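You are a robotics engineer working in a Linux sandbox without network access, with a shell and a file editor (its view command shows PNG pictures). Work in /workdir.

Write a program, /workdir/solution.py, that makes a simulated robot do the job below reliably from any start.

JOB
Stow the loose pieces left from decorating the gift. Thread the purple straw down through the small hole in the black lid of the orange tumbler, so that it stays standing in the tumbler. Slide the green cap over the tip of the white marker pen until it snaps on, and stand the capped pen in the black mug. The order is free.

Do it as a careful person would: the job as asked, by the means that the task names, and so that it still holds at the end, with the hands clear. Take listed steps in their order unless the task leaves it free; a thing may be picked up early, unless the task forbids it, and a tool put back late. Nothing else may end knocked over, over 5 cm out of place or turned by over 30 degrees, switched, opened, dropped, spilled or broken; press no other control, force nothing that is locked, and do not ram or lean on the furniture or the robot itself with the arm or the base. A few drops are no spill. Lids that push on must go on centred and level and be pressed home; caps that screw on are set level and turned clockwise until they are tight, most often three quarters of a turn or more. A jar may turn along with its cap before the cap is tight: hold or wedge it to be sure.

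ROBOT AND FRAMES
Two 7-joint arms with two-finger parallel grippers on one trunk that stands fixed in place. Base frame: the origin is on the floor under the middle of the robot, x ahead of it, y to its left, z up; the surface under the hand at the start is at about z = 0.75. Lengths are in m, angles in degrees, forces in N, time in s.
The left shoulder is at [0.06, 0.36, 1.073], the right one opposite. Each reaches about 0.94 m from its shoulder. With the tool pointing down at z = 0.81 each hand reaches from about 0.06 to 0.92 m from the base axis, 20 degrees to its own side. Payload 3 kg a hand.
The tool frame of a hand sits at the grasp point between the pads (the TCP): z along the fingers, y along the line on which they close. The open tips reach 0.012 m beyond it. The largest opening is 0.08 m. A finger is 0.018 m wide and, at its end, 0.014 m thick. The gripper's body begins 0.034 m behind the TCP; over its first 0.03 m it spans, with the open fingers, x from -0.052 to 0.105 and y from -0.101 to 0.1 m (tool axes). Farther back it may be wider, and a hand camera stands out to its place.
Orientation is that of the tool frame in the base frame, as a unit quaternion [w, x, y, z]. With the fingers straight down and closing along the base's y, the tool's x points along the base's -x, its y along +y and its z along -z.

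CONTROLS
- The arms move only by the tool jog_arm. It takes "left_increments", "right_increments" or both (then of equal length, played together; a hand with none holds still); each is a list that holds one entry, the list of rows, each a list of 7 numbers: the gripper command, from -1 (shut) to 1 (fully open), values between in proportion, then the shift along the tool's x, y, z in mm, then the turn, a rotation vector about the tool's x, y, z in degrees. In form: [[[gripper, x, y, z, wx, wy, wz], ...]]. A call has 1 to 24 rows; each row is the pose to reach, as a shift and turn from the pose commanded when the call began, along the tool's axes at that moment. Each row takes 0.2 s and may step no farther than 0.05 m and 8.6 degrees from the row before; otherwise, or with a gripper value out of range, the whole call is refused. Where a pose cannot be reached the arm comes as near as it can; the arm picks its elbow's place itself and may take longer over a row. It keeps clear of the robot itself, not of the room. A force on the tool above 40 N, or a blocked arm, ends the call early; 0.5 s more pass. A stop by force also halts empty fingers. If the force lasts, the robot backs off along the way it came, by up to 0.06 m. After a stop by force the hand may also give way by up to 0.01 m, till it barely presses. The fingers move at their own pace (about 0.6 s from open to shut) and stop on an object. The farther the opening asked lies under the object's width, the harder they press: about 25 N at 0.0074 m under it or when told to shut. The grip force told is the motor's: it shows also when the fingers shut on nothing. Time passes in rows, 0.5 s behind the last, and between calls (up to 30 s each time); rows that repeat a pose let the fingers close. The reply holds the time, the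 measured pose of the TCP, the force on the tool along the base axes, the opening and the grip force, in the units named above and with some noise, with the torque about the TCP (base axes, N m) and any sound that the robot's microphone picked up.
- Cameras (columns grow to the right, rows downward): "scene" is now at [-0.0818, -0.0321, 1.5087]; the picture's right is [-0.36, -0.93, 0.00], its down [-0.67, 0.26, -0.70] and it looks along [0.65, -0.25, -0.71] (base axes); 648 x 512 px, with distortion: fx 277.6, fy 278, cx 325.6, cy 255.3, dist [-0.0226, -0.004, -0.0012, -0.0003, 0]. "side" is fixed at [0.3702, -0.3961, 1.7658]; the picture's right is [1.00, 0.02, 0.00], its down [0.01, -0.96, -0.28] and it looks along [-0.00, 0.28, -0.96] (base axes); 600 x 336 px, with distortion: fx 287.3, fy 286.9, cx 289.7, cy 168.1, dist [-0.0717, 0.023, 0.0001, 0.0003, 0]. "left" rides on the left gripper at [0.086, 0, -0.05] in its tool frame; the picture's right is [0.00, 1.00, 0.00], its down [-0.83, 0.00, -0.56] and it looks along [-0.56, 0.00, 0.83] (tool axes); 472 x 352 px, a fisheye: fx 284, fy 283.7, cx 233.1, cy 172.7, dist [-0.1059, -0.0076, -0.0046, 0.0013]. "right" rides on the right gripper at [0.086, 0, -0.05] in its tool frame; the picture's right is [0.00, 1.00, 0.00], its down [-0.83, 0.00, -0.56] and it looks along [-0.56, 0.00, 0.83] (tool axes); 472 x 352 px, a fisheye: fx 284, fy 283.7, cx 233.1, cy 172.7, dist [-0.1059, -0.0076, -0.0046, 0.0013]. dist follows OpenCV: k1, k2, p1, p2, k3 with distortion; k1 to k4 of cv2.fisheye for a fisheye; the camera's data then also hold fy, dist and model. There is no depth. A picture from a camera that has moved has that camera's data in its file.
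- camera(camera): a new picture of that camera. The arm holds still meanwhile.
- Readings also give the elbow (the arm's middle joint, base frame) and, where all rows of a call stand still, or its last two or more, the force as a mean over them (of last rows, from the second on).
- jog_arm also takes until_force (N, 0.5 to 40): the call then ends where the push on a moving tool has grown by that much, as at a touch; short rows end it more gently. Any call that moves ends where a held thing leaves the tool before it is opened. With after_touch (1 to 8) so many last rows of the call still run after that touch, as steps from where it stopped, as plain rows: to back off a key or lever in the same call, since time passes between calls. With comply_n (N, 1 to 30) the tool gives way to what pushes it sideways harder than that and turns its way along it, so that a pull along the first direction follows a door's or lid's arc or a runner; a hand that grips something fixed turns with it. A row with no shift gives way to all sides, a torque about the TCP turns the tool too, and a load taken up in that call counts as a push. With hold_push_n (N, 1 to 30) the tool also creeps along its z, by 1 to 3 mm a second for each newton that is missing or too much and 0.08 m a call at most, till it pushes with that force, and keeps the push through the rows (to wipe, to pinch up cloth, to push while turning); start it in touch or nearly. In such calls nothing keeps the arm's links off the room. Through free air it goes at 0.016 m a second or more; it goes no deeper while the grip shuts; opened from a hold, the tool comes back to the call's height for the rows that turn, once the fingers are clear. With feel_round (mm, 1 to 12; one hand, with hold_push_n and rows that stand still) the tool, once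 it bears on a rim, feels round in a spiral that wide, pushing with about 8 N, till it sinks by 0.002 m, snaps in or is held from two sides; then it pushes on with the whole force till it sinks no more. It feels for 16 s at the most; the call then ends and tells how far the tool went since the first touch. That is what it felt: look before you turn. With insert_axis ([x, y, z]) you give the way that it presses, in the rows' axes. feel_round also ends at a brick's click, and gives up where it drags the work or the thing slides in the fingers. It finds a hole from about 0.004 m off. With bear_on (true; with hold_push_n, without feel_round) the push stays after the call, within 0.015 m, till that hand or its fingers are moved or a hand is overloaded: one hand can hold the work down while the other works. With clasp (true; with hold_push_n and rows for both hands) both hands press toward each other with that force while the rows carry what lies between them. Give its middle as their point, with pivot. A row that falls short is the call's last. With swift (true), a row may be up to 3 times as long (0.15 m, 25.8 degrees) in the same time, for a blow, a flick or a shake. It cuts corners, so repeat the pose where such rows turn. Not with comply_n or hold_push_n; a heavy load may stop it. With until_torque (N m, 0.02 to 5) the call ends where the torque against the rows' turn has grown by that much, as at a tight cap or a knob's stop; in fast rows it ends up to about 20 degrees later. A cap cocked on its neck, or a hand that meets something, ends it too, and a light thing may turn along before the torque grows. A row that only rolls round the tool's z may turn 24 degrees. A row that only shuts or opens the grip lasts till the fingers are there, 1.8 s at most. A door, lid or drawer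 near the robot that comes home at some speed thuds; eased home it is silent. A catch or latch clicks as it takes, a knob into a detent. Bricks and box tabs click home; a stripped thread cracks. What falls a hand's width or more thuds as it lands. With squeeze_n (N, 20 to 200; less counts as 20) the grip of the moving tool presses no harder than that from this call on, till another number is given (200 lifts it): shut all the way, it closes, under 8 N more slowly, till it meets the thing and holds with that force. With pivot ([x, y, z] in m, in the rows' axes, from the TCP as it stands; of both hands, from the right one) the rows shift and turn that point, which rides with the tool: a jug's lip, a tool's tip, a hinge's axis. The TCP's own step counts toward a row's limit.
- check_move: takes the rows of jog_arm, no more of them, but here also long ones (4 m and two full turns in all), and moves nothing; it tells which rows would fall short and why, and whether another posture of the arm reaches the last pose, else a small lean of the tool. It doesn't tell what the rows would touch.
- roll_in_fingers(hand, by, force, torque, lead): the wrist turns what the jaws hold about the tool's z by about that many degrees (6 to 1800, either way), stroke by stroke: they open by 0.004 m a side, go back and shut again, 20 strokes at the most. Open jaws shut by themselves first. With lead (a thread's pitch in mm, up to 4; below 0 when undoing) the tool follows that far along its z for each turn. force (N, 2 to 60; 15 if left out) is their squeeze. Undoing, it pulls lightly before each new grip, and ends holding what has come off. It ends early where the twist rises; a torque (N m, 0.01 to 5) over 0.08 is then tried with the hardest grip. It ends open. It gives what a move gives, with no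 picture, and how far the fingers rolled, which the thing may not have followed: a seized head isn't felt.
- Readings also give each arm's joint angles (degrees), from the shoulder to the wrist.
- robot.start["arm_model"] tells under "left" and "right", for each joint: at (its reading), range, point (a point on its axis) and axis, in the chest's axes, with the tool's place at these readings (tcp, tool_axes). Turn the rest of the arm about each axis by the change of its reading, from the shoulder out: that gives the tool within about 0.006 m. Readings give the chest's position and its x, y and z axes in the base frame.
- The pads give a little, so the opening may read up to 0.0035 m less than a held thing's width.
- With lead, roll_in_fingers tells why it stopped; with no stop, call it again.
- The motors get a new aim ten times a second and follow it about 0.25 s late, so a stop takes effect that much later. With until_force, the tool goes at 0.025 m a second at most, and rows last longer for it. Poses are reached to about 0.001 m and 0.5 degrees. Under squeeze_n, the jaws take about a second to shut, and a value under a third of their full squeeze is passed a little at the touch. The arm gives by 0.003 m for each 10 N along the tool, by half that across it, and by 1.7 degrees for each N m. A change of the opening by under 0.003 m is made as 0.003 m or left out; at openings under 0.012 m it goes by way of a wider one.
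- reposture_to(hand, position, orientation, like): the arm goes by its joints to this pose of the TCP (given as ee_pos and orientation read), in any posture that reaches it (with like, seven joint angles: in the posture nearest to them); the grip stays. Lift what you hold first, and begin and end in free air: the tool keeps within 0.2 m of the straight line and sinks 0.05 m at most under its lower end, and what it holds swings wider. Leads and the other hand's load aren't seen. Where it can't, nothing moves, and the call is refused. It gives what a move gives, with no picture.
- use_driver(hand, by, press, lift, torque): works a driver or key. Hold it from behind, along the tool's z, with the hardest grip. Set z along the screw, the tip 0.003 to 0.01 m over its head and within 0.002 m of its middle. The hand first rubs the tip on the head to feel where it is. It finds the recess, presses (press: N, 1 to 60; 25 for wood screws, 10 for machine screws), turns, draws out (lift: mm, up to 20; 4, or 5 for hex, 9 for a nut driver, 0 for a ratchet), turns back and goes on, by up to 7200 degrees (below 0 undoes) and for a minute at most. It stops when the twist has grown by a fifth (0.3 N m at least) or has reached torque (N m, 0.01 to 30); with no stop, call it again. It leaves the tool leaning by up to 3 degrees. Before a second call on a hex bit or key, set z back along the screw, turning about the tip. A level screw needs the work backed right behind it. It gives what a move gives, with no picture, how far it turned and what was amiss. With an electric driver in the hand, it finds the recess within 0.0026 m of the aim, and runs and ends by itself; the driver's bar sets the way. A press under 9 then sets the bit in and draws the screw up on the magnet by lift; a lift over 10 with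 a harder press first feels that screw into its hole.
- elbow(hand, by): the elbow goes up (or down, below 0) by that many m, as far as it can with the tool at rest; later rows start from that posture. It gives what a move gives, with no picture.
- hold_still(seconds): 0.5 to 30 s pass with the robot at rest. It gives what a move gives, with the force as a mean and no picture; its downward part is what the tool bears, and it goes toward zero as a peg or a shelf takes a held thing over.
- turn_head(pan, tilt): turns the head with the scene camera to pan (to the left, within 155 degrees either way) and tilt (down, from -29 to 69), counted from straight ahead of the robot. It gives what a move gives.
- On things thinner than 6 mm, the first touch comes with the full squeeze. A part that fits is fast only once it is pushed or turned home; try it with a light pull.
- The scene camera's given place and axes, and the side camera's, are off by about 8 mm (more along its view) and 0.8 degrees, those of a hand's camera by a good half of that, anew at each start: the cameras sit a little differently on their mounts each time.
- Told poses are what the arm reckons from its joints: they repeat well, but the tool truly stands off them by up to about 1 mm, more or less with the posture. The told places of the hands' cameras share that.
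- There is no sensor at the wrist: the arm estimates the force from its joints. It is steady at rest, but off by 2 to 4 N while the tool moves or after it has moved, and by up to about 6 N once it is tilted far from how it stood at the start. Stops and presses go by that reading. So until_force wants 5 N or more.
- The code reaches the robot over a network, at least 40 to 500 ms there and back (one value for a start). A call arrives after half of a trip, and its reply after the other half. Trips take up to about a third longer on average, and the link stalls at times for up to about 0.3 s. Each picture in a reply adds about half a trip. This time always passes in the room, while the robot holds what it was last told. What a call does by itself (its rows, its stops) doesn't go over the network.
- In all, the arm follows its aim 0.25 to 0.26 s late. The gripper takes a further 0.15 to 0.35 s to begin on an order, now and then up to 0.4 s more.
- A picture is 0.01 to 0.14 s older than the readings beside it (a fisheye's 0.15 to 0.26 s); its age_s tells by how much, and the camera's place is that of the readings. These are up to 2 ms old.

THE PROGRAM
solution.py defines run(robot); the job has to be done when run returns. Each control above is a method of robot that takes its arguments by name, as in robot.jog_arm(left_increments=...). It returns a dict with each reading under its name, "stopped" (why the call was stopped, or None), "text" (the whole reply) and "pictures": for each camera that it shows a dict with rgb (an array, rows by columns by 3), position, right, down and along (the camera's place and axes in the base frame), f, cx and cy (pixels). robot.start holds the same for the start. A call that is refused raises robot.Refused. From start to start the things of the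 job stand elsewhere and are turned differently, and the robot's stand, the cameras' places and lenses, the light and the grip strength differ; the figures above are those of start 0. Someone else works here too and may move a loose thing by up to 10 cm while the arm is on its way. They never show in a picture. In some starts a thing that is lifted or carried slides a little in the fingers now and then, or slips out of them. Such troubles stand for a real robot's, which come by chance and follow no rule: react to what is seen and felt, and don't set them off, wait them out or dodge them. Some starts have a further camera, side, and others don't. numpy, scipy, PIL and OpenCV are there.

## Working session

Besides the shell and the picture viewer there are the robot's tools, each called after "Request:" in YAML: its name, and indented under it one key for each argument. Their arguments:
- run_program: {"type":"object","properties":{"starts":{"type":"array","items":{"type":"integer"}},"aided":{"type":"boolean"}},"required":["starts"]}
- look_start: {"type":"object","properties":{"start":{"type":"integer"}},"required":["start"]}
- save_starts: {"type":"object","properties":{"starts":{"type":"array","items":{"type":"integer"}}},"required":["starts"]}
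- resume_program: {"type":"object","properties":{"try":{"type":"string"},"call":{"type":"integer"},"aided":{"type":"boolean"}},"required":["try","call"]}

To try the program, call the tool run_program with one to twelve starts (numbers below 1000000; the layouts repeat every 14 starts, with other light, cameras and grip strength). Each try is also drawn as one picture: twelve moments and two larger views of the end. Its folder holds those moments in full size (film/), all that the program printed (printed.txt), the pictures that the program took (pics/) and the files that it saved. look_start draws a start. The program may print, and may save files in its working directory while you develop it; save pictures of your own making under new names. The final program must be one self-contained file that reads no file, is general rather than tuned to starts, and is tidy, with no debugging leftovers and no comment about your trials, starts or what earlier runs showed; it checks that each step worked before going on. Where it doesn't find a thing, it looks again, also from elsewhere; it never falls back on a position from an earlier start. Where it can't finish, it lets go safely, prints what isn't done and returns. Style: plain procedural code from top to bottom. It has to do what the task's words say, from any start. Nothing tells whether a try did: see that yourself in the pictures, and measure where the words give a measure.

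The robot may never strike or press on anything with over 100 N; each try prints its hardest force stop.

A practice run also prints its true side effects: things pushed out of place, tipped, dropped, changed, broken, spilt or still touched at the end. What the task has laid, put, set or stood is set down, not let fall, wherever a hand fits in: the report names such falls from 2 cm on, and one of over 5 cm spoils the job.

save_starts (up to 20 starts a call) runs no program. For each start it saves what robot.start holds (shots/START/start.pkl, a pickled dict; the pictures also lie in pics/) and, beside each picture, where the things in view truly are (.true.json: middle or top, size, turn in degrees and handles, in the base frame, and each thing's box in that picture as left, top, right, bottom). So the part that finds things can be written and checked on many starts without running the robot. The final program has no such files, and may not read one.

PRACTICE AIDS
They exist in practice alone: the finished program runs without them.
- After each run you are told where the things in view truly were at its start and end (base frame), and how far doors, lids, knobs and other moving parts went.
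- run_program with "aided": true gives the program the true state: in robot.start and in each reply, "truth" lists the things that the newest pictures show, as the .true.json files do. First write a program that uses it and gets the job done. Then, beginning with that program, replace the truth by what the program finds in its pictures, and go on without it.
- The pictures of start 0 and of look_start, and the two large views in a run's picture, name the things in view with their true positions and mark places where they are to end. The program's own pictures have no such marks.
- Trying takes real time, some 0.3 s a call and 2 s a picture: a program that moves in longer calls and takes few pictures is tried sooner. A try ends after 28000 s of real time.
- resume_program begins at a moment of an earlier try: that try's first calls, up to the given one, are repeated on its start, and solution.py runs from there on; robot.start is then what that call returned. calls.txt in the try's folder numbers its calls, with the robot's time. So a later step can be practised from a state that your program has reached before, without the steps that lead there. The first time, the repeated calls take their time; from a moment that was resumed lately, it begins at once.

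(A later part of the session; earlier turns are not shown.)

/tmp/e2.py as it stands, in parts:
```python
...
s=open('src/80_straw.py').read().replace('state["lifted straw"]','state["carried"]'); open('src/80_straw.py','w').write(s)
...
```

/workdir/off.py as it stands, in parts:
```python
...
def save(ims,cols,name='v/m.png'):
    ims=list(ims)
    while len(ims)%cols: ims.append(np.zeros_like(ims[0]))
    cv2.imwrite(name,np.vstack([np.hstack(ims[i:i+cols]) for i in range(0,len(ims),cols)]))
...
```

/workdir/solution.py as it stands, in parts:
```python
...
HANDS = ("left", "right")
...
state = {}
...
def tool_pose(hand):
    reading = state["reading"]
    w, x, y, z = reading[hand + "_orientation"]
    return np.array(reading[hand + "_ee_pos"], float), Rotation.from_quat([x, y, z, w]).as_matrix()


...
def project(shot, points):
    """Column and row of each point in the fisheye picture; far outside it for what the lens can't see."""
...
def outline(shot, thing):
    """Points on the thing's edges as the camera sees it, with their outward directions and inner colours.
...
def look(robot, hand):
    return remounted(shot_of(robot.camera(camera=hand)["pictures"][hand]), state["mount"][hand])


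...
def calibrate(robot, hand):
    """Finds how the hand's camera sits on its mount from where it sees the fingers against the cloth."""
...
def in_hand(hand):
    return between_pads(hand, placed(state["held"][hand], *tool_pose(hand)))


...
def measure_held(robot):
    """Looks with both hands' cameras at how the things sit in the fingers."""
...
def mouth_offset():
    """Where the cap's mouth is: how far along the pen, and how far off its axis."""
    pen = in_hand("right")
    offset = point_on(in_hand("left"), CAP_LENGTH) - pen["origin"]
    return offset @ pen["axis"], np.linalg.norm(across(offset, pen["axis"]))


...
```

```bash
cd /workdir && cat src/dev.py pm.py lg.sh lv.sh build.sh final.sh src/s_drop.py; cat runs/022_start45678/printed.txt; ls runs/022_start45678; ls runs/022_start45678/pics | grep png | tr '\n' ' '
```

```text
# ---- dev only
import traceback as _tb, pickle as _pk, time as _t, builtins as _b
_log=open('log.txt','w')
def dprint(*a):
    _b.print(*a,file=_log,flush=True)
class _Proxy:
    def __init__(s,r):
        s.r=r; s.start=r.start; s.Refused=r.Refused; s.calls=[('start',{},r.start)]; s.n=0
    def __getattr__(s,name):
        f=getattr(s.r,name)
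        def g(**kw):
            r=f(**kw)
            s.calls.append((name,kw,r))
            if name!='check_move': s.n+=1
            if name=='jog_arm':
                h='left' if 'left_increments' in kw else 'right'
                extra={k:str(v)[:60] for k,v in r.items() if not k.startswith(('left_','right_','chest','head','text','pictures','truth','clock','stopped in')) and 'joints allow' not in k and v is not None}
                dprint(f"  #{s.n} {r['clock']}",h[0],len(kw[h+'_increments'][0]),r[h+'_ee_pos'],'F',r[h+'_wrist_force'],'gap',r[h+'_finger_gap'],np.round(r[h+'_joint angles']).astype(int),{k:v for k,v in kw.items() if 'incr' not in k} or '',extra or '')
            elif name=='camera':
                dprint(f'  #{s.n} camera',kw['camera'],'idx',len(s.calls)-1,[(t['name'][-4:],t['centre'],t['yaw'],t['tilt']) for t in r.get('truth',[]) if t['name'] in('marker pen','marker cap','straw')] or '')
            elif name=='check_move':
                dprint('  check',r['text'][:150])
            else: dprint(f'  #{s.n}',name,kw,r.get('right_joint angles'))
            return r
        return g
_run=run
def run(robot):
    np.set_printoptions(precision=4,suppress=True,linewidth=200)
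    globals()['print']=lambda *a:(dprint(*a),_b.print(*a))
    p=_Proxy(robot)
    try: _run(p)
    finally: _pk.dump(p.calls,open('calls.pkl','wb'))
# pm.py RUN cols scale name...   (program pictures by number)
import sys,glob
from PIL import Image, ImageDraw
run,cols,sc=sys.argv[1],int(sys.argv[2]),float(sys.argv[3])
fs=[(glob.glob(f'runs/{run}/film/{int(n[1:]):02d}_*.png') if n[0]=='f' else glob.glob(f'runs/{run}/pics/{int(n):03d}_*.png'))[0] for n in sys.argv[4:]]
W,H=int(472*sc),int(352*sc)
out=Image.new('RGB',(cols*W,-(-len(fs)//cols)*H))
for k,f in enumerate(fs):
    im=Image.open(f).convert('RGB').resize((W,H),Image.LANCZOS); ImageDraw.Draw(im).text((5,5),f.split('/')[-1]); out.paste(im,(W*(k%cols),H*(k//cols)))
out.save('v/m.png')
#!/bin/bash
# lg.sh run : notes only
grep -v '^  #\|^  check' runs/$1/log.txt | sed "s/array(//g; s/np.float64//g; s/'name': //g; s/'play.*'shares'/ sh/" | cut -c1-${2:-230}
#!/bin/bash
# lv.sh run from to : compact full log between call numbers
awk -v a=$2 -v b=$3 '/^  #[0-9]+/{n=substr($1,2)+0} n>=a&&n<=b' runs/$1/log.txt | sed "s/array(//g; s/np.float64//g; s/'name': //g; s/'play.*'shares'/ sh/; s/stopped in row/row/; s/{'until_force': /{uf /; s/  */ /g; s/, /,/g; s/,*.stops so far.: .[^}]*N.//" | cut -c1-${4:-190}
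#!/bin/bash
cd /workdir; cat src/[1-9]*.py src/dev.py "$@" > solution.py && python3 -c "import solution"
#!/bin/bash
cd /workdir; cat src/[1-9]*.py | grep -v '^ *dprint(' > ${1:-solution.py}


# ---- dev: let go of things at chosen moments
_plain=_run
def _let_go(robot,hand):
    dprint("*** LET GO",hand,tool_pose(hand)[0])
    set_gap(robot,hand,0.035); set_gap(robot,hand,0)
def _hook(name,hand,before,when=lambda *a:True):
    f=globals()[name]; done=[]
    def g(robot,*a,**k):
        if before and not done and when(*a): done.append(1); _let_go(robot,hand)
        r=f(robot,*a,**k)
        if not before and not done and when(*a): done.append(1); _let_go(robot,hand)
        return r
    globals()[name]=g
def _run(robot):
    for case in SCENES[int(abs(robot.start["left_ee_pos"][0])*1e4+abs(robot.start["right_ee_pos"][1])*1e4)%len(SCENES)]:
        dprint("*** CASE",case)
        if case=="cap": _hook("fetch","left",False,lambda h,n:n=="cap")
        if case=="cap2": _hook("hold_out","left",False)
        if case=="pen": _hook("fetch","right",False,lambda h,n:n=="pen")
        if case=="pen2": _hook("hold_out","right",False)
        if case=="capped": _hook("leave_pen_to_left_hand","left",False)
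        if case=="straw": _hook("fetch","right",False,lambda h,n:n=="straw")
        if case=="straw2": _hook("hold_straw_upright","right",False)
    _plain(robot)
Setback: the left hand couldn't rise (the held thing left the tool)
Setback: the fingers missed the cap
Setback: something is in the way to the cap
Setback: the cap won't go over the pen's neck
Setback: the cap won't go over the pen's neck
Setback: the cap won't go over the pen's neck
Setback: the left hand didn't get through (the held thing left the tool)
calls.txt
film
film.png
pics
printed.txt
solution.py
000_left.png 000_right.png 000_scene.png 000_side.png 002_left.png 005_right.png 007_left.png 009_right.png 012_left.png 015_right.png 019_left.png 024_left.png 040_left.png 042_right.png 045_left.png 047_right.png 051_left.png 056_left.png 071_left.png 073_right.png 076_left.png 078_right.png 082_left.png 088_right.png 097_left.png 107_left.png 110_right.png 112_left.png 114_right.png 118_left.png 124_right.png 131_left.png 147_left.png 153_right.png 160_right.png 165_right.png 170_left.png 171_right.png 173_left.png 174_right.png 176_left.png 177_right.png 189_right.png 194_right.png 205_left.png 206_right.png 209_left.png 210_right.png 213_left.png 214_right.png 220_left.png 221_right.png 224_left.png 225_right.png 229_left.png 230_right.png 233_left.png 234_right.png 240_left.png 241_right.png 247_left.png 248_right.png 254_left.png 255_right.png 260_left.png 261_right.png 274_left.png 276_right.png 278_left.png 280_right.png 286_left.png 287_right.png 290_left.png 291_right.png 294_left.png 295_right.png 302_left.png 303_right.png 308_left.png 309_right.png 314_left.png 315_right.png 319_left.png 320_right.png 324_left.png 325_right.png 330_left.png 331_right.png 335_left.png 336_right.png 340_left.png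 341_right.png 350_left.png 352_right.png 354_left.png 356_right.png 376_left.png 381_left.png 388_right.png 392_right.png 401_left.png 402_right.png 405_left.png 406_right.png 409_left.png 410_right.png 414_left.png 415_right.png 420_left.png 421_right.png 426_left.png 427_right.png 429_left.png 430_right.png 434_left.png 435_right.png 438_left.png 439_right.png 446_left.png 447_right.png 451_left.png 452_right.png 462_left.png 464_right.png 466_left.png 468_right.png 488_left.png 492_left.png 506_left.png 508_right.png 510_left.png 512_right.png 515_left.png 520_left.png 526_right.png 530_right.png 539_left.png 540_right.png 543_left.png 545_right.png 548_left.png 549_right.png 557_left.png 560_left.png 565_left.png 567_left.png 569_left.png 572_right.png 574_left.png 576_right.png 579_left.png 582_right.png 586_right.png 595_left.png 597_left.png 601_left.png 603_left.png 610_left.png 612_left.png 618_left.png 620_left.png 
```

```bash
cd /workdir && python3 pm.py 022_start45678 3 0.9 147 153 160 165 170 171 176 177 205 206 220 221
```

```text
(no output)
```

View /workdir/v/m.png

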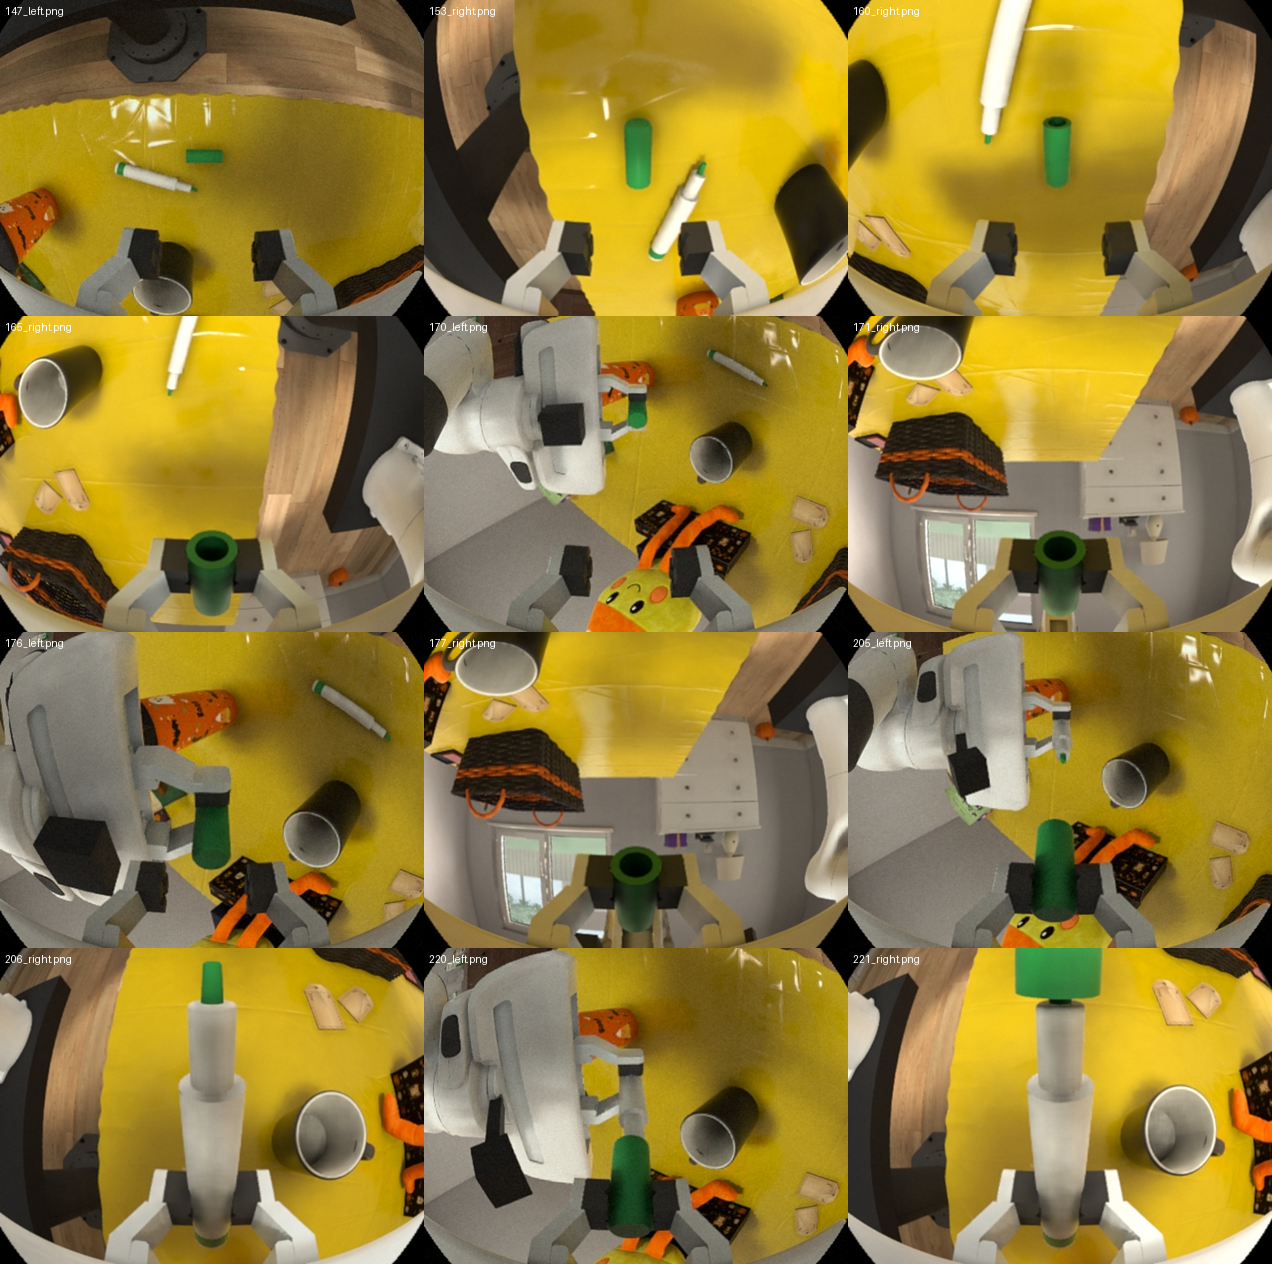

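```bash
cd /workdir && python3 pm.py 022_start45678 4 0.7 224 225 229 230 240 241 260 261 294 295 340 341 409 410 438 439; sed -n 200,275p runs/022_start45678/calls.txt | cut -c1-200
```

```text
200 398.5 s jog_arm
201 400.5 s jog_arm
202 401.7 s jog_arm
203 401.9 s camera
204 402.3 s camera
205 404.6 s jog_arm
206 405.8 s jog_arm
207 406.9 s jog_arm
208 409.2 s jog_arm
209 410.3 s jog_arm
210 410.6 s camera
211 411.0 s camera
212 413.4 s jog_arm
213 414.5 s jog_arm
214 415.7 s jog_arm
215 417.5 s jog_arm
216 418.7 s jog_arm
217 419.0 s camera
218 419.4 s camera
219 422.3 s jog_arm
220 424.4 s jog_arm
221 425.6 s jog_arm
222 425.8 s camera
223 426.2 s camera
224 429.0 s jog_arm
225 430.2 s jog_arm
226 431.3 s jog_arm
227 432.5 s jog_arm
228 434.4 s jog_arm
229 436.2 s hold_still
230 438.6 s jog_arm
231 440.5 s jog_arm
232 442.6 s jog_arm
233 446.4 s jog_arm
234 448.4 s jog_arm
235 448.6 s camera
236 450.7 s jog_arm
237 451.0 s camera
238 453.9 s jog_arm
239 454.1 s camera
240 456.8 s jog_arm
241 457.0 s camera
242 464.9 s jog_arm
243 468.7 s jog_arm
244 469.8 s jog_arm
245 472.2 s jog_arm
246 472.4 s camera
247 472.8 s camera
248 475.7 s jog_arm
249 477.4 s jog_arm
250 477.7 s camera
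251 478.1 s camera
252 480.8 s jog_arm
253 482.4 s jog_arm
254 482.6 s camera
255 483.0 s camera
256 485.7 s jog_arm
257 486.9 s jog_arm
258 488.0 s jog_arm
259 489.2 s jog_arm
260 491.1 s jog_arm
261 492.3 s jog_arm
262 492.5 s camera
263 492.9 s camera
264 495.8 s jog_arm
265 497.9 s jog_arm
266 499.1 s jog_arm
267 499.3 s camera
268 499.7 s camera
269 502.4 s jog_arm
270 503.6 s jog_arm
271 505.6 s jog_arm
272 506.7 s jog_arm
273 507.0 s camera
274 507.4 s camera
275 510.0 s jog_arm
```

View /workdir/v/m.png

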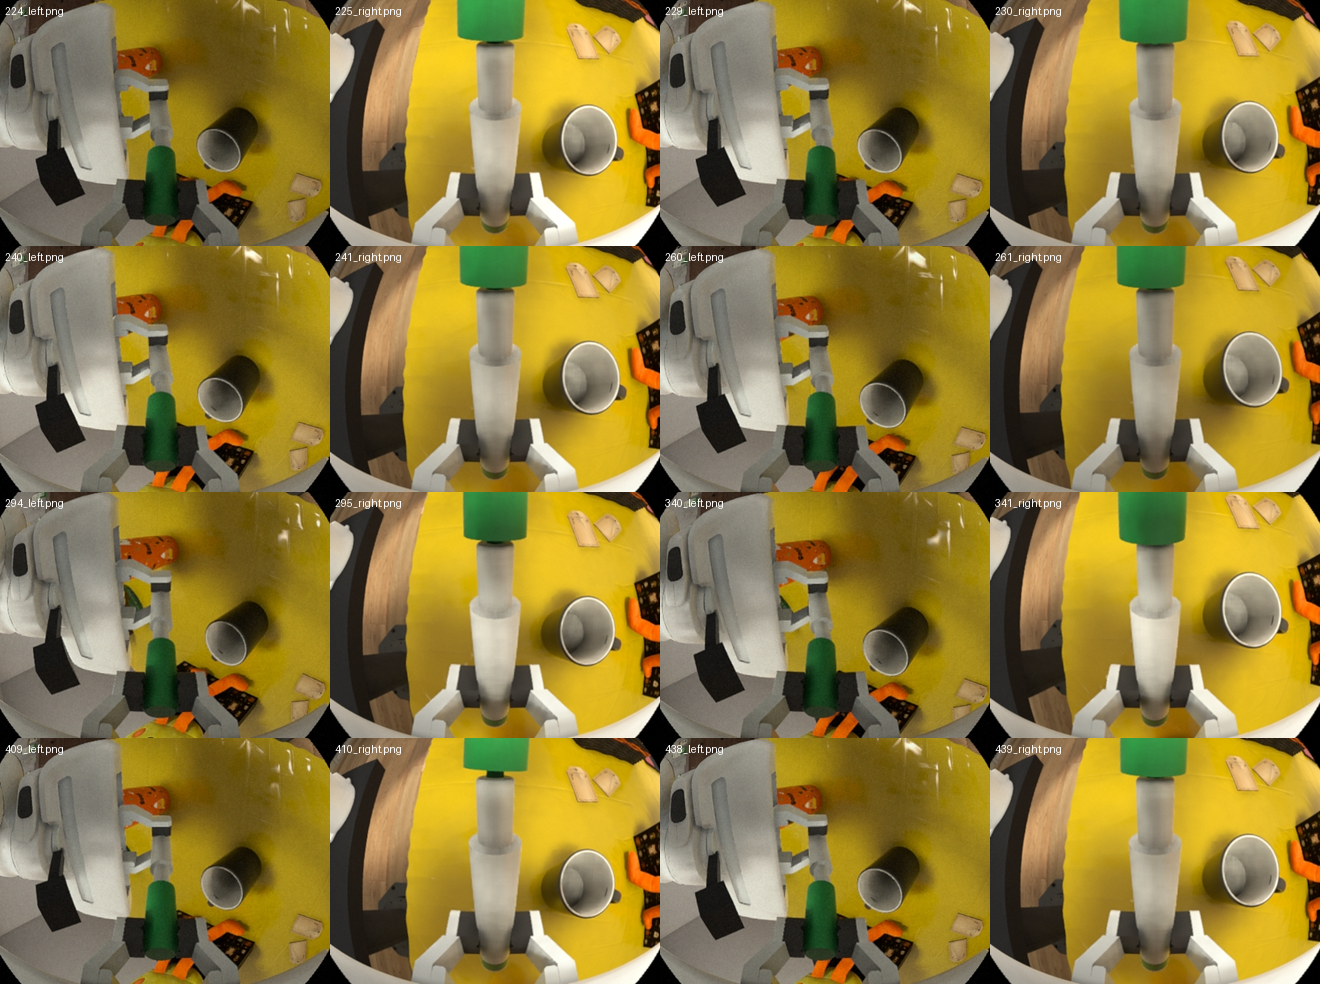

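```bash
cd /workdir && ./build.sh && cat runs/022_start45678/pics/224_left.json | head -c 1500; ls runs | tail -5
```

```text
{"position": [0.3854, 0.2567, 1.0634], "right": [0.0019, 0.7518, -0.6593], "down": [0.8443, 0.3522, 0.4039], "along": [0.5359, -0.5574, -0.6341], "f": 284.0, "cx": 233.1, "cy": 172.7, "fy": 283.7, "dist": [-0.1059, -0.0076, -0.0046, 0.0013], "model": "fisheye", "age_s": 0.195}022_start500010
022_start77777
023_start250001
024_start250001
025_start250001
```

Request:
run_program:
  starts: [45678]
  aided: true

```text
start 45678: the program ran to its end; ended at 619 s after 313 calls; force stops 0; side effects: none; picture: runs/026_start45678/film.png
truly, at the start (base frame, m): straw middle [0.503, -0.404, 0.754], turned -30.0 degrees; straw hole top [0.5, -0.05, 0.754], turned -100.0 degrees; marker pen middle [0.449, 0.179, 0.758], turned 1.0 degrees; mug top [0.577, 0.178, 0.757], turned -19.0 degrees; mug middle [0.594, 0.172, 0.797], turned -19.0 degrees; marker cap middle [0.467, 0.21, 0.773], turned -90.0 degrees; tumbler lid middle [0.5, -0.05, 0.92], turned -90.0 degrees; halloween tumbler middle [0.5, -0.05, 0.836], turned -90.0 degrees; pouch of peanut butter cups middle [0.705, -0.225, 0.847], turned -112.0 degrees; wooden gift tag middle [0.64, 0.375, 0.752], turned -82.0 degrees; black bath bomb box middle [0.798, 0.152, 0.804], turned -79.0 degrees; candy corn plush toy middle [0.803, 0.192, 0.894]; wooden gift tag middle [0.72, 0.4, 0.752], turned -140.0 degrees; bath bomb box flap middle [0.823, 0.028, 0.803], turned to 0.0 degrees (shut 0.0, open 150.0); navy box lid middle [0.906, 0.166, 0.862], turned -78.0 degrees; pouch of crispy chocolates middle [0.85, -0.315, 0.845], turned -102.0 degrees
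truly, at the end (base frame, m): straw middle [0.499, -0.05, 0.869], turned 15.0 degrees; straw hole top [0.5, -0.05, 0.754], turned -100.0 degrees; marker pen middle [0.512, 0.098, 0.758], turned 33.0 degrees; mug top [0.577, 0.178, 0.757], turned -19.0 degrees; marker cap middle [0.461, 0.25, 0.773], turned 36.0 degrees; wooden gift tag middle [0.64, 0.375, 0.752], turned -82.0 degrees; pouch of peanut butter cups middle [0.705, -0.225, 0.847], turned -112.0 degrees; wooden gift tag middle [0.72, 0.4, 0.752], turned -140.0 degrees; mug middle [0.594, 0.172, 0.797], turned -19.0 degrees; wrapped peanut butter cup middle [0.714, -0.596, 0.762], turned 70.0 degrees; wrapped peanut butter cup middle [0.698, -0.637, 0.762], turned 110.0 degrees; candy bowl middle [0.73, -0.625, 0.781], turned -90.0 degrees; tumbler lid middle [0.5, -0.05, 0.92], turned -90.0 degrees; candy jar lid middle [0.85, -0.5, 0.862], turned -90.0 degrees; wrapped peanut butter cup middle [0.752, -0.6, 0.762], turned 30.0 degrees; wrapped peanut butter cup middle [0.733, -0.629, 0.762], turned -90.0 degrees
truly, parts that move: bath bomb box flap turns from 0 (shut) to 150 (open) degrees: 0 at the start, 0 to 0 on the way, 0 at the end
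Setback: the left hand couldn't rise (the held thing left the tool)
Setback: the right hand couldn't rise (the held thing left the tool)
Setback: there is no room for the hand
Setback: the left hand didn't get through (the held thing left the tool)
Setback: there is no room for the hand
Setback: there is no room for the hand
Setback: there is no room for the hand
Setback: there is no room for the hand
Not done: the capped pen is not in the mug
```

```bash
cd /workdir && ./lg.sh 026_start45678 260
```

```text
grasp cap left 14 24 [0.4661 0.2092 0.788 ] -149.99999999999997 3.3333333333333335 [56.4 32.9  5.9 51.6 60.1 63.2 59.6 51.   9.2  7.2  6.3  5.4  5.2  4.4  3.3 50.2 59.  62.6 59.7 51.8 10.4 47.4 57.1 61.7]
closer [ 0.0007  0.0001 -0.    ] [0.9348]

Setback: the left hand couldn't rise (the held thing left the tool)
grasp cap left 14 24 [0.4648 0.2089 0.788 ] -149.99999999999997 3.3333333333333335 [55.8 35.3  5.9 52.1 59.3 62.8 59.1 50.7  9.2  6.5  7.   4.4  5.2  4.4  3.3 50.4 58.2 62.3 59.2 51.6 10.4 46.8 56.4 61.2]
closer [ 0.0008  0.0003 -0.    ] [0.9007]
grasp pen right 166 14 [0.4501 0.1307 0.7631] -104.90675202290996 8.187792899408285 [34.9 48.4 54.5 59.7 51.9 54.6 53.9 56.6 55.8 56.8 56.6 56.5 55.  55.2]
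closer [-0.0004  0.0005  0.0001] [0.8809]

Setback: the right hand couldn't rise (the held thing left the tool)

Setback: there is no room for the hand

Setback: the left hand didn't get through (the held thing left the tool)
grasp cap left 71 7 [0.4294 0.3583 0.7631] 0.7778871925958541 6.0096644799441075 [35.4 33.5 32.4 32.  32.4 33.5 35.4]
closer [0.0002 0.0019 0.    ] [1.]
mouth [67.8915 57.338  61.2424 65.5211]
grasp cap left 71 7 [0.4296 0.3602 0.7631] -178.69145871223114 6.006460106511074 [35.4 33.5 32.4 32.  32.4 33.5 35.4]
closer [ 0.0008 -0.0009 -0.0001] [0.9783]
lay {'cap', 'origin': [-0.0234, -0.    ,  0.0049]), 'axis': [1., 0., 0.])} [0.46   0.25   0.7636] 180.0 1.1247709811112256
grasp cap right 3 7 [0.4725 0.2486 0.7631] -0.5201081118835723 0.8806859105953738 [56.3 50.6 42.4  0.9  1.3  2.4 47.8]
closer [-0.0003  0.0015  0.    ] [0.9783]
mouth [68.3219 70.8508 70.8916 90.936 ]
grasp cap right 3 7 [0.4452 0.2502 0.7631] -179.8672047233878 0.5395095704233933 [3.9 2.1 0.9 0.5 0.9 2.1 3.9]
closer [ 0.002   0.0003 -0.0001] [1.]
mouth [91.     14.6381 26.0706 89.2658]
sight right [0.6737] [0.5479] 0.004016132385017242
held right {'cap', 'origin': [-0.036 ,  0.0003,  0.0019]), 'axis': [ 0.9994, -0.0061, -0.0348])} [0.8    0.6306]
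sight right [0.7334] [0.7375] 0.001665675044722873
held right {'cap', 'origin': [-0.0348,  0.0003,  0.0017]), 'axis': [ 0.9987, -0.0092, -0.0499])} [0.7143 0.7321]
sight right [0.6978] [0.6748] 0.0010809218571764035
held right {'cap', 'origin': [-0.0348, -0.    ,  0.002 ]), 'axis': [ 0.9984, -0.0068, -0.0554])} [0.7143 0.674 ]

Setback: there is no room for the hand

Setback: there is no room for the hand
lay {'cap', 'origin': [ 0.0003,  0.    , -0.0085]), 'axis': [-0.0019, -0.    ,  1.    ])} [0.46   0.25   0.7885] 180.0 0.39898203878336636
grasp cap left 12 24 [0.4591 0.249  0.788 ] 180.0 0.0 [ 6.2  1.8 36.  50.2 51.6 48.7 11.8  0.8  0.7  0.5  0.3  0.2  0.   0.2 34.7 49.2 50.9 48.3 11.9  1.6 17.4 49.7 54.  48.3]
closer [ 0.0004  0.0007 -0.0001] [1.]

Setback: there is no room for the hand
lay {'cap', 'origin': [ 0.    , -0.    , -0.0086]), 'axis': [-0.002,  0.   ,  1.   ])} [0.46   0.25   0.7884] 180.0 0.3989390496698128
grasp cap left 12 24 [0.4595 0.2497 0.788 ] 180.0 0.0 [ 5.   1.8 36.9 50.2 51.9 48.4 11.4  0.8  0.7  0.5  0.3  0.2  0.   0.2 35.5 49.2 51.2 48.1 11.5  1.6 18.6 49.1 54.2 47.1]
closer [ 0.      0.0009 -0.0001] [1.]

Setback: there is no room for the hand
Not done: the capped pen is not in the mug
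lay {'cap', 'origin': [-0.0001,  0.    , -0.0089]), 'axis': [ 0.002, -0.   ,  1.   ])} [0.46   0.25   0.7881] 180.0 0.40021192000221206
grasp straw right 0 2 [ 0.4212 -0.3566  0.7641] 150.26462687732078 0.5105102099699426 [0.5 3. ]
closer [ 0.0011 -0.0011 -0.    ] [1.]
straw [ 0.4973 -0.0441  0.9562] [-0.0009 -0.0438  0.999 ] [0.7097 0.7419] lid [ 0.4989 -0.0498  0.9269] [0.7882 0.9583] 0.9505145947138469
straw [ 0.4986 -0.0495  0.9356] [ 0.0002 -0.0009  1.    ] [0.8125 0.7969] lid [ 0.4985 -0.0498  0.9268] [0.9722 0.8344] 0.9657381392187542
tip [0.0002 0.0001 0.0037]
passes -3.02366574827235e-05 [ 0.0003 -0.0002 -0.0001] [0.9032] [0.8333]
passes -0.000222728717549396 [ 0.0005 -0.0002 -0.0001] [0.6129] [0.8333]
bottom [ 0.4989 -0.0495  0.7537] 0.7491504495095788
in tumbler [np.float32(0.7440778), np.float32(0.7410182)]
```

View /workdir/runs/026_start45678/film.png

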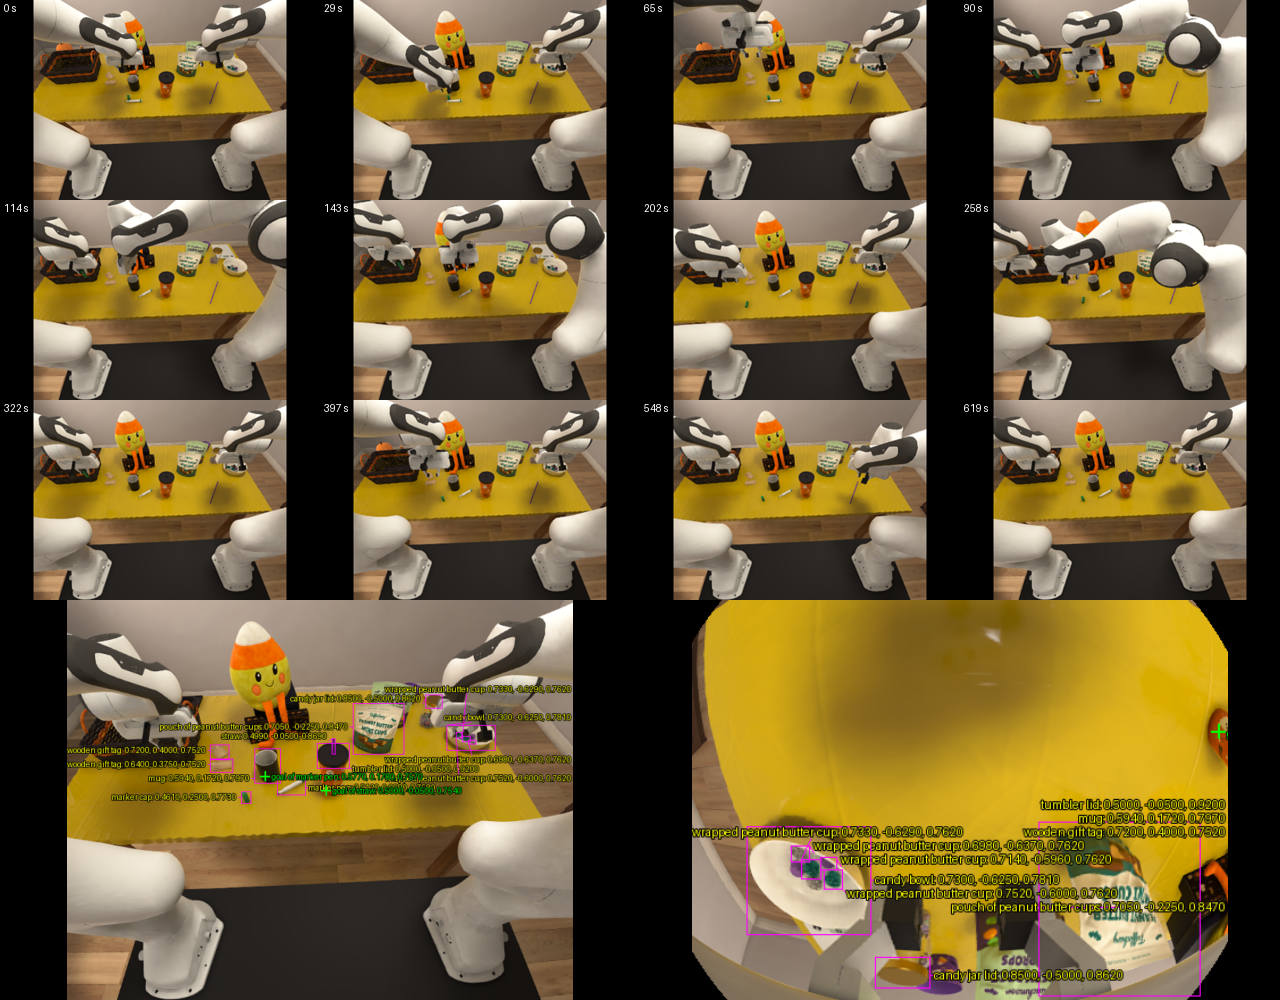

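```bash
cd /workdir && cat > t21.py <<'EOF'
import pickle, json, glob, sys, numpy as np
from PIL import Image
import solution as S
from solution import *
np.set_printoptions(precision=4,suppress=True,linewidth=200)
S.dprint=print
calls=pickle.load(open('runs/026_start45678/calls.pkl','rb'))
class R:
    def __init__(s): s.i=1; s.start=calls[0][2]
    def __getattr__(s,n):
        def f(**k):
            s.i+=1; assert calls[s.i-1][0]==n; return calls[s.i-1][2]
        return f
r=R()
state.update(reading=r.start, heard="", views=[], blocked=[], seen={}, held={}, edge=0.25, capped=False, carried=False, grip={hand: 1.0 for hand in HANDS}, mount={hand: np.zeros(6) for hand in HANDS})
state["aim"] = {hand: tool_pose(hand) for hand in HANDS}
told={}
for h in HANDS:
    p,F=tool_pose(h); pic=r.start['pictures'][h]
    told[h]=(F.T@(np.array(pic['position'])-p),F.T@np.column_stack([pic['right'],pic['down'],pic['along']]))
for h in HANDS: calibrate(r,h)
print(state['mount'])
def load(n):
    f=glob.glob(f'runs/022_start45678/pics/{n:03d}_*.png')[0]; h=f.split('_')[-1][:-4]
    pic=json.load(open(f[:-3]+'json')); pic['rgb']=np.array(Image.open(f).convert('RGB'))
    A=np.column_stack([pic['right'],pic['down'],pic['along']]); F=Rotation.from_matrix(A@told[h][1].T); p=np.array(pic['position'])-F.as_matrix()@told[h][0]
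    x,y,z,w=F.as_quat(); state['reading']={**state['reading'],h+'_ee_pos':p,h+'_orientation':[w,x,y,z],h+'_finger_gap':0.016}
    return pic
class R2:
    def __init__(s,n): s.p={'left':load(n),'right':load(n+1)}
    def camera(s,camera): return {'pictures':s.p}
state['grip']={h:-1 for h in HANDS}
state['held']={'left':{'name':'cap','origin':np.array([0,0,-0.009]),'axis':np.array([0,0,1.])},'right':{'name':'pen','origin':np.array([-0.0355,0,0.005]),'axis':np.array([1.,0,0])}}
def draw(n,rr):
    out=[]
    for h in HANDS:
        shot=look(rr,h); K=4
        im=cv2.resize(np.uint8(np.clip(shot['rgb']*(1.8 if h=='left' else 1),0,255)),None,fx=K,fy=K,interpolation=cv2.INTER_CUBIC)
        for g in HANDS:
            for q in project(shot,outline(shot,in_hand(g))[0]): cv2.circle(im,tuple(np.int32((q+.5)*K)),2,(255,0,0) if g=='right' else (0,0,255),-1)
        out.append(im[:,160*K:300*K])
    return np.hstack(out)
if __name__=='__main__':
    ims=[]
    for n in (205,209,213,220,224,229,233,240,247,254,260):
        rr=R2(n); print('---',n); measure_held(rr); print('mouth',mouth_offset())
        if n in (205,224): ims.append(draw(n,rr))
    Image.fromarray(np.hstack(ims)).save('v/m.png')
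EOF
python3 t21.py | sed "s/array(//g; s/np.float64//g; s/'name': //g" | grep -v ^sight
```

```text
{'left': [ 0.0011,  0.0003, -0.0028,  0.0009, -0.0023, -0.0081]), 'right': [-0.0009,  0.0054,  0.0011,  0.0023, -0.0006, -0.0011])}
--- 205
held left {'cap', 'origin': [ 0.0002,  0.0002, -0.0097]), 'axis': [-0.0271, -0.0018,  0.9996])} [0.9141 0.    ]
held right {'pen', 'origin': [-0.0378, -0.0001,  0.002 ]), 'axis': [ 1.    , -0.006 ,  0.0009])} [0.4879 0.6122]
mouth ((0.1904752013655403), (0.005478505711184779))
--- 209
held left {'cap', 'origin': [ 0.0005,  0.0001, -0.0096]), 'axis': [-0.0331, -0.0012,  0.9995])} [0.7135 0.    ]
held right {'pen', 'origin': [-0.0378, -0.0001,  0.0024]), 'axis': [ 1.    , -0.0057, -0.003 ])} [0.383  0.6062]
mouth ((0.12187470245685915), (0.00021123882341240216))
--- 213
held left {'cap', 'origin': [ 0.    ,  0.0001, -0.0099]), 'axis': [-0.0181, -0.0025,  0.9998])} [0.808  0.3333]
held right {'pen', 'origin': [-0.0376, -0.0001,  0.0047]), 'axis': [ 0.9996, -0.0048, -0.0295])} [0.2979 0.4852]
mouth ((0.11160822975079657), (0.0008801930851770507))
--- 220
held left {'cap', 'origin': [ 0.0003,  0.0002, -0.0099]), 'axis': [-0.0199, -0.0019,  0.9998])} [0.788 0.3  ]
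held right {'pen', 'origin': [-0.0377, -0.0001,  0.0077]), 'axis': [ 0.9979, -0.005 , -0.0647])} [0.1878 0.557 ]
mouth ((0.1114943981398724), (0.0003723954526237434))
--- 224
held left {'cap', 'origin': [ 0.0004,  0.    , -0.01  ]), 'axis': [-0.0209, -0.0035,  0.9998])} [0.7841 0.4333]
held right {'pen', 'origin': [-0.0375, -0.0003,  0.0086]), 'axis': [ 0.9972, -0.0027, -0.0746])} [0.1915 0.527 ]
mouth ((0.11130419731144266), (0.0012957520550663092))
--- 229
held left {'cap', 'origin': [ 0.0005,  0.0001, -0.01  ]), 'axis': [-0.0237, -0.0037,  0.9997])} [0.7636 0.4667]
held right {'pen', 'origin': [-0.0374, -0.0003,  0.0084]), 'axis': [ 0.9971, -0.0019, -0.0763])} [0.1596 0.5442]
mouth ((0.11084735010343698), (0.0006753712521468761))
--- 233
held left {'cap', 'origin': [ 0.0007,  0.0001, -0.0099]), 'axis': [-0.03  , -0.004 ,  0.9995])} [0.8751 0.4667]
held right {'pen', 'origin': [-0.0374, -0.0003,  0.0083]), 'axis': [ 0.9971, -0.0022, -0.0762])} [0.1702 0.5277]
mouth ((0.11089034075141951), (0.0002696357426197161))
--- 240
held left {'cap', 'origin': [ 0.001 ,  0.0002, -0.0099]), 'axis': [-0.0362, -0.0042,  0.9993])} [0.8311 0.3333]
held right {'pen', 'origin': [-0.0376, -0.0002,  0.0084]), 'axis': [ 0.9975, -0.003 , -0.0706])} [0.1702 0.5411]
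mouth ((0.11130703398151504), (0.0004987100643412474))
--- 247
held left {'cap', 'origin': [ 0.0007,  0.0002, -0.0099]), 'axis': [-0.0306, -0.0043,  0.9995])} [0.8193 0.4333]
held right {'pen', 'origin': [-0.0374, -0.0004,  0.0082]), 'axis': [ 0.9972, -0.0013, -0.0746])} [0.179  0.5284]
mouth ((0.1107940718419873), (0.001178548218110552))
--- 254
held left {'cap', 'origin': [ 0.0008,  0.0002, -0.0098]), 'axis': [-0.0338, -0.0037,  0.9994])} [0.8946 0.4   ]
held right {'pen', 'origin': [-0.0375, -0.0004,  0.0083]), 'axis': [ 0.9973, -0.0011, -0.0738])} [0.1915 0.4931]
mouth ((0.11067548896341084), (0.001193242811128773))
--- 260
held left {'cap', 'origin': [ 0.0011,  0.0002, -0.0099]), 'axis': [-0.0334, -0.0036,  0.9994])} [0.8745 0.4333]
held right {'pen', 'origin': [-0.0374, -0.0003,  0.0082]), 'axis': [ 0.9971, -0.0014, -0.0763])} [0.1915 0.5221]
mouth ((0.11120537566560623), (0.0012967894579765985))
```

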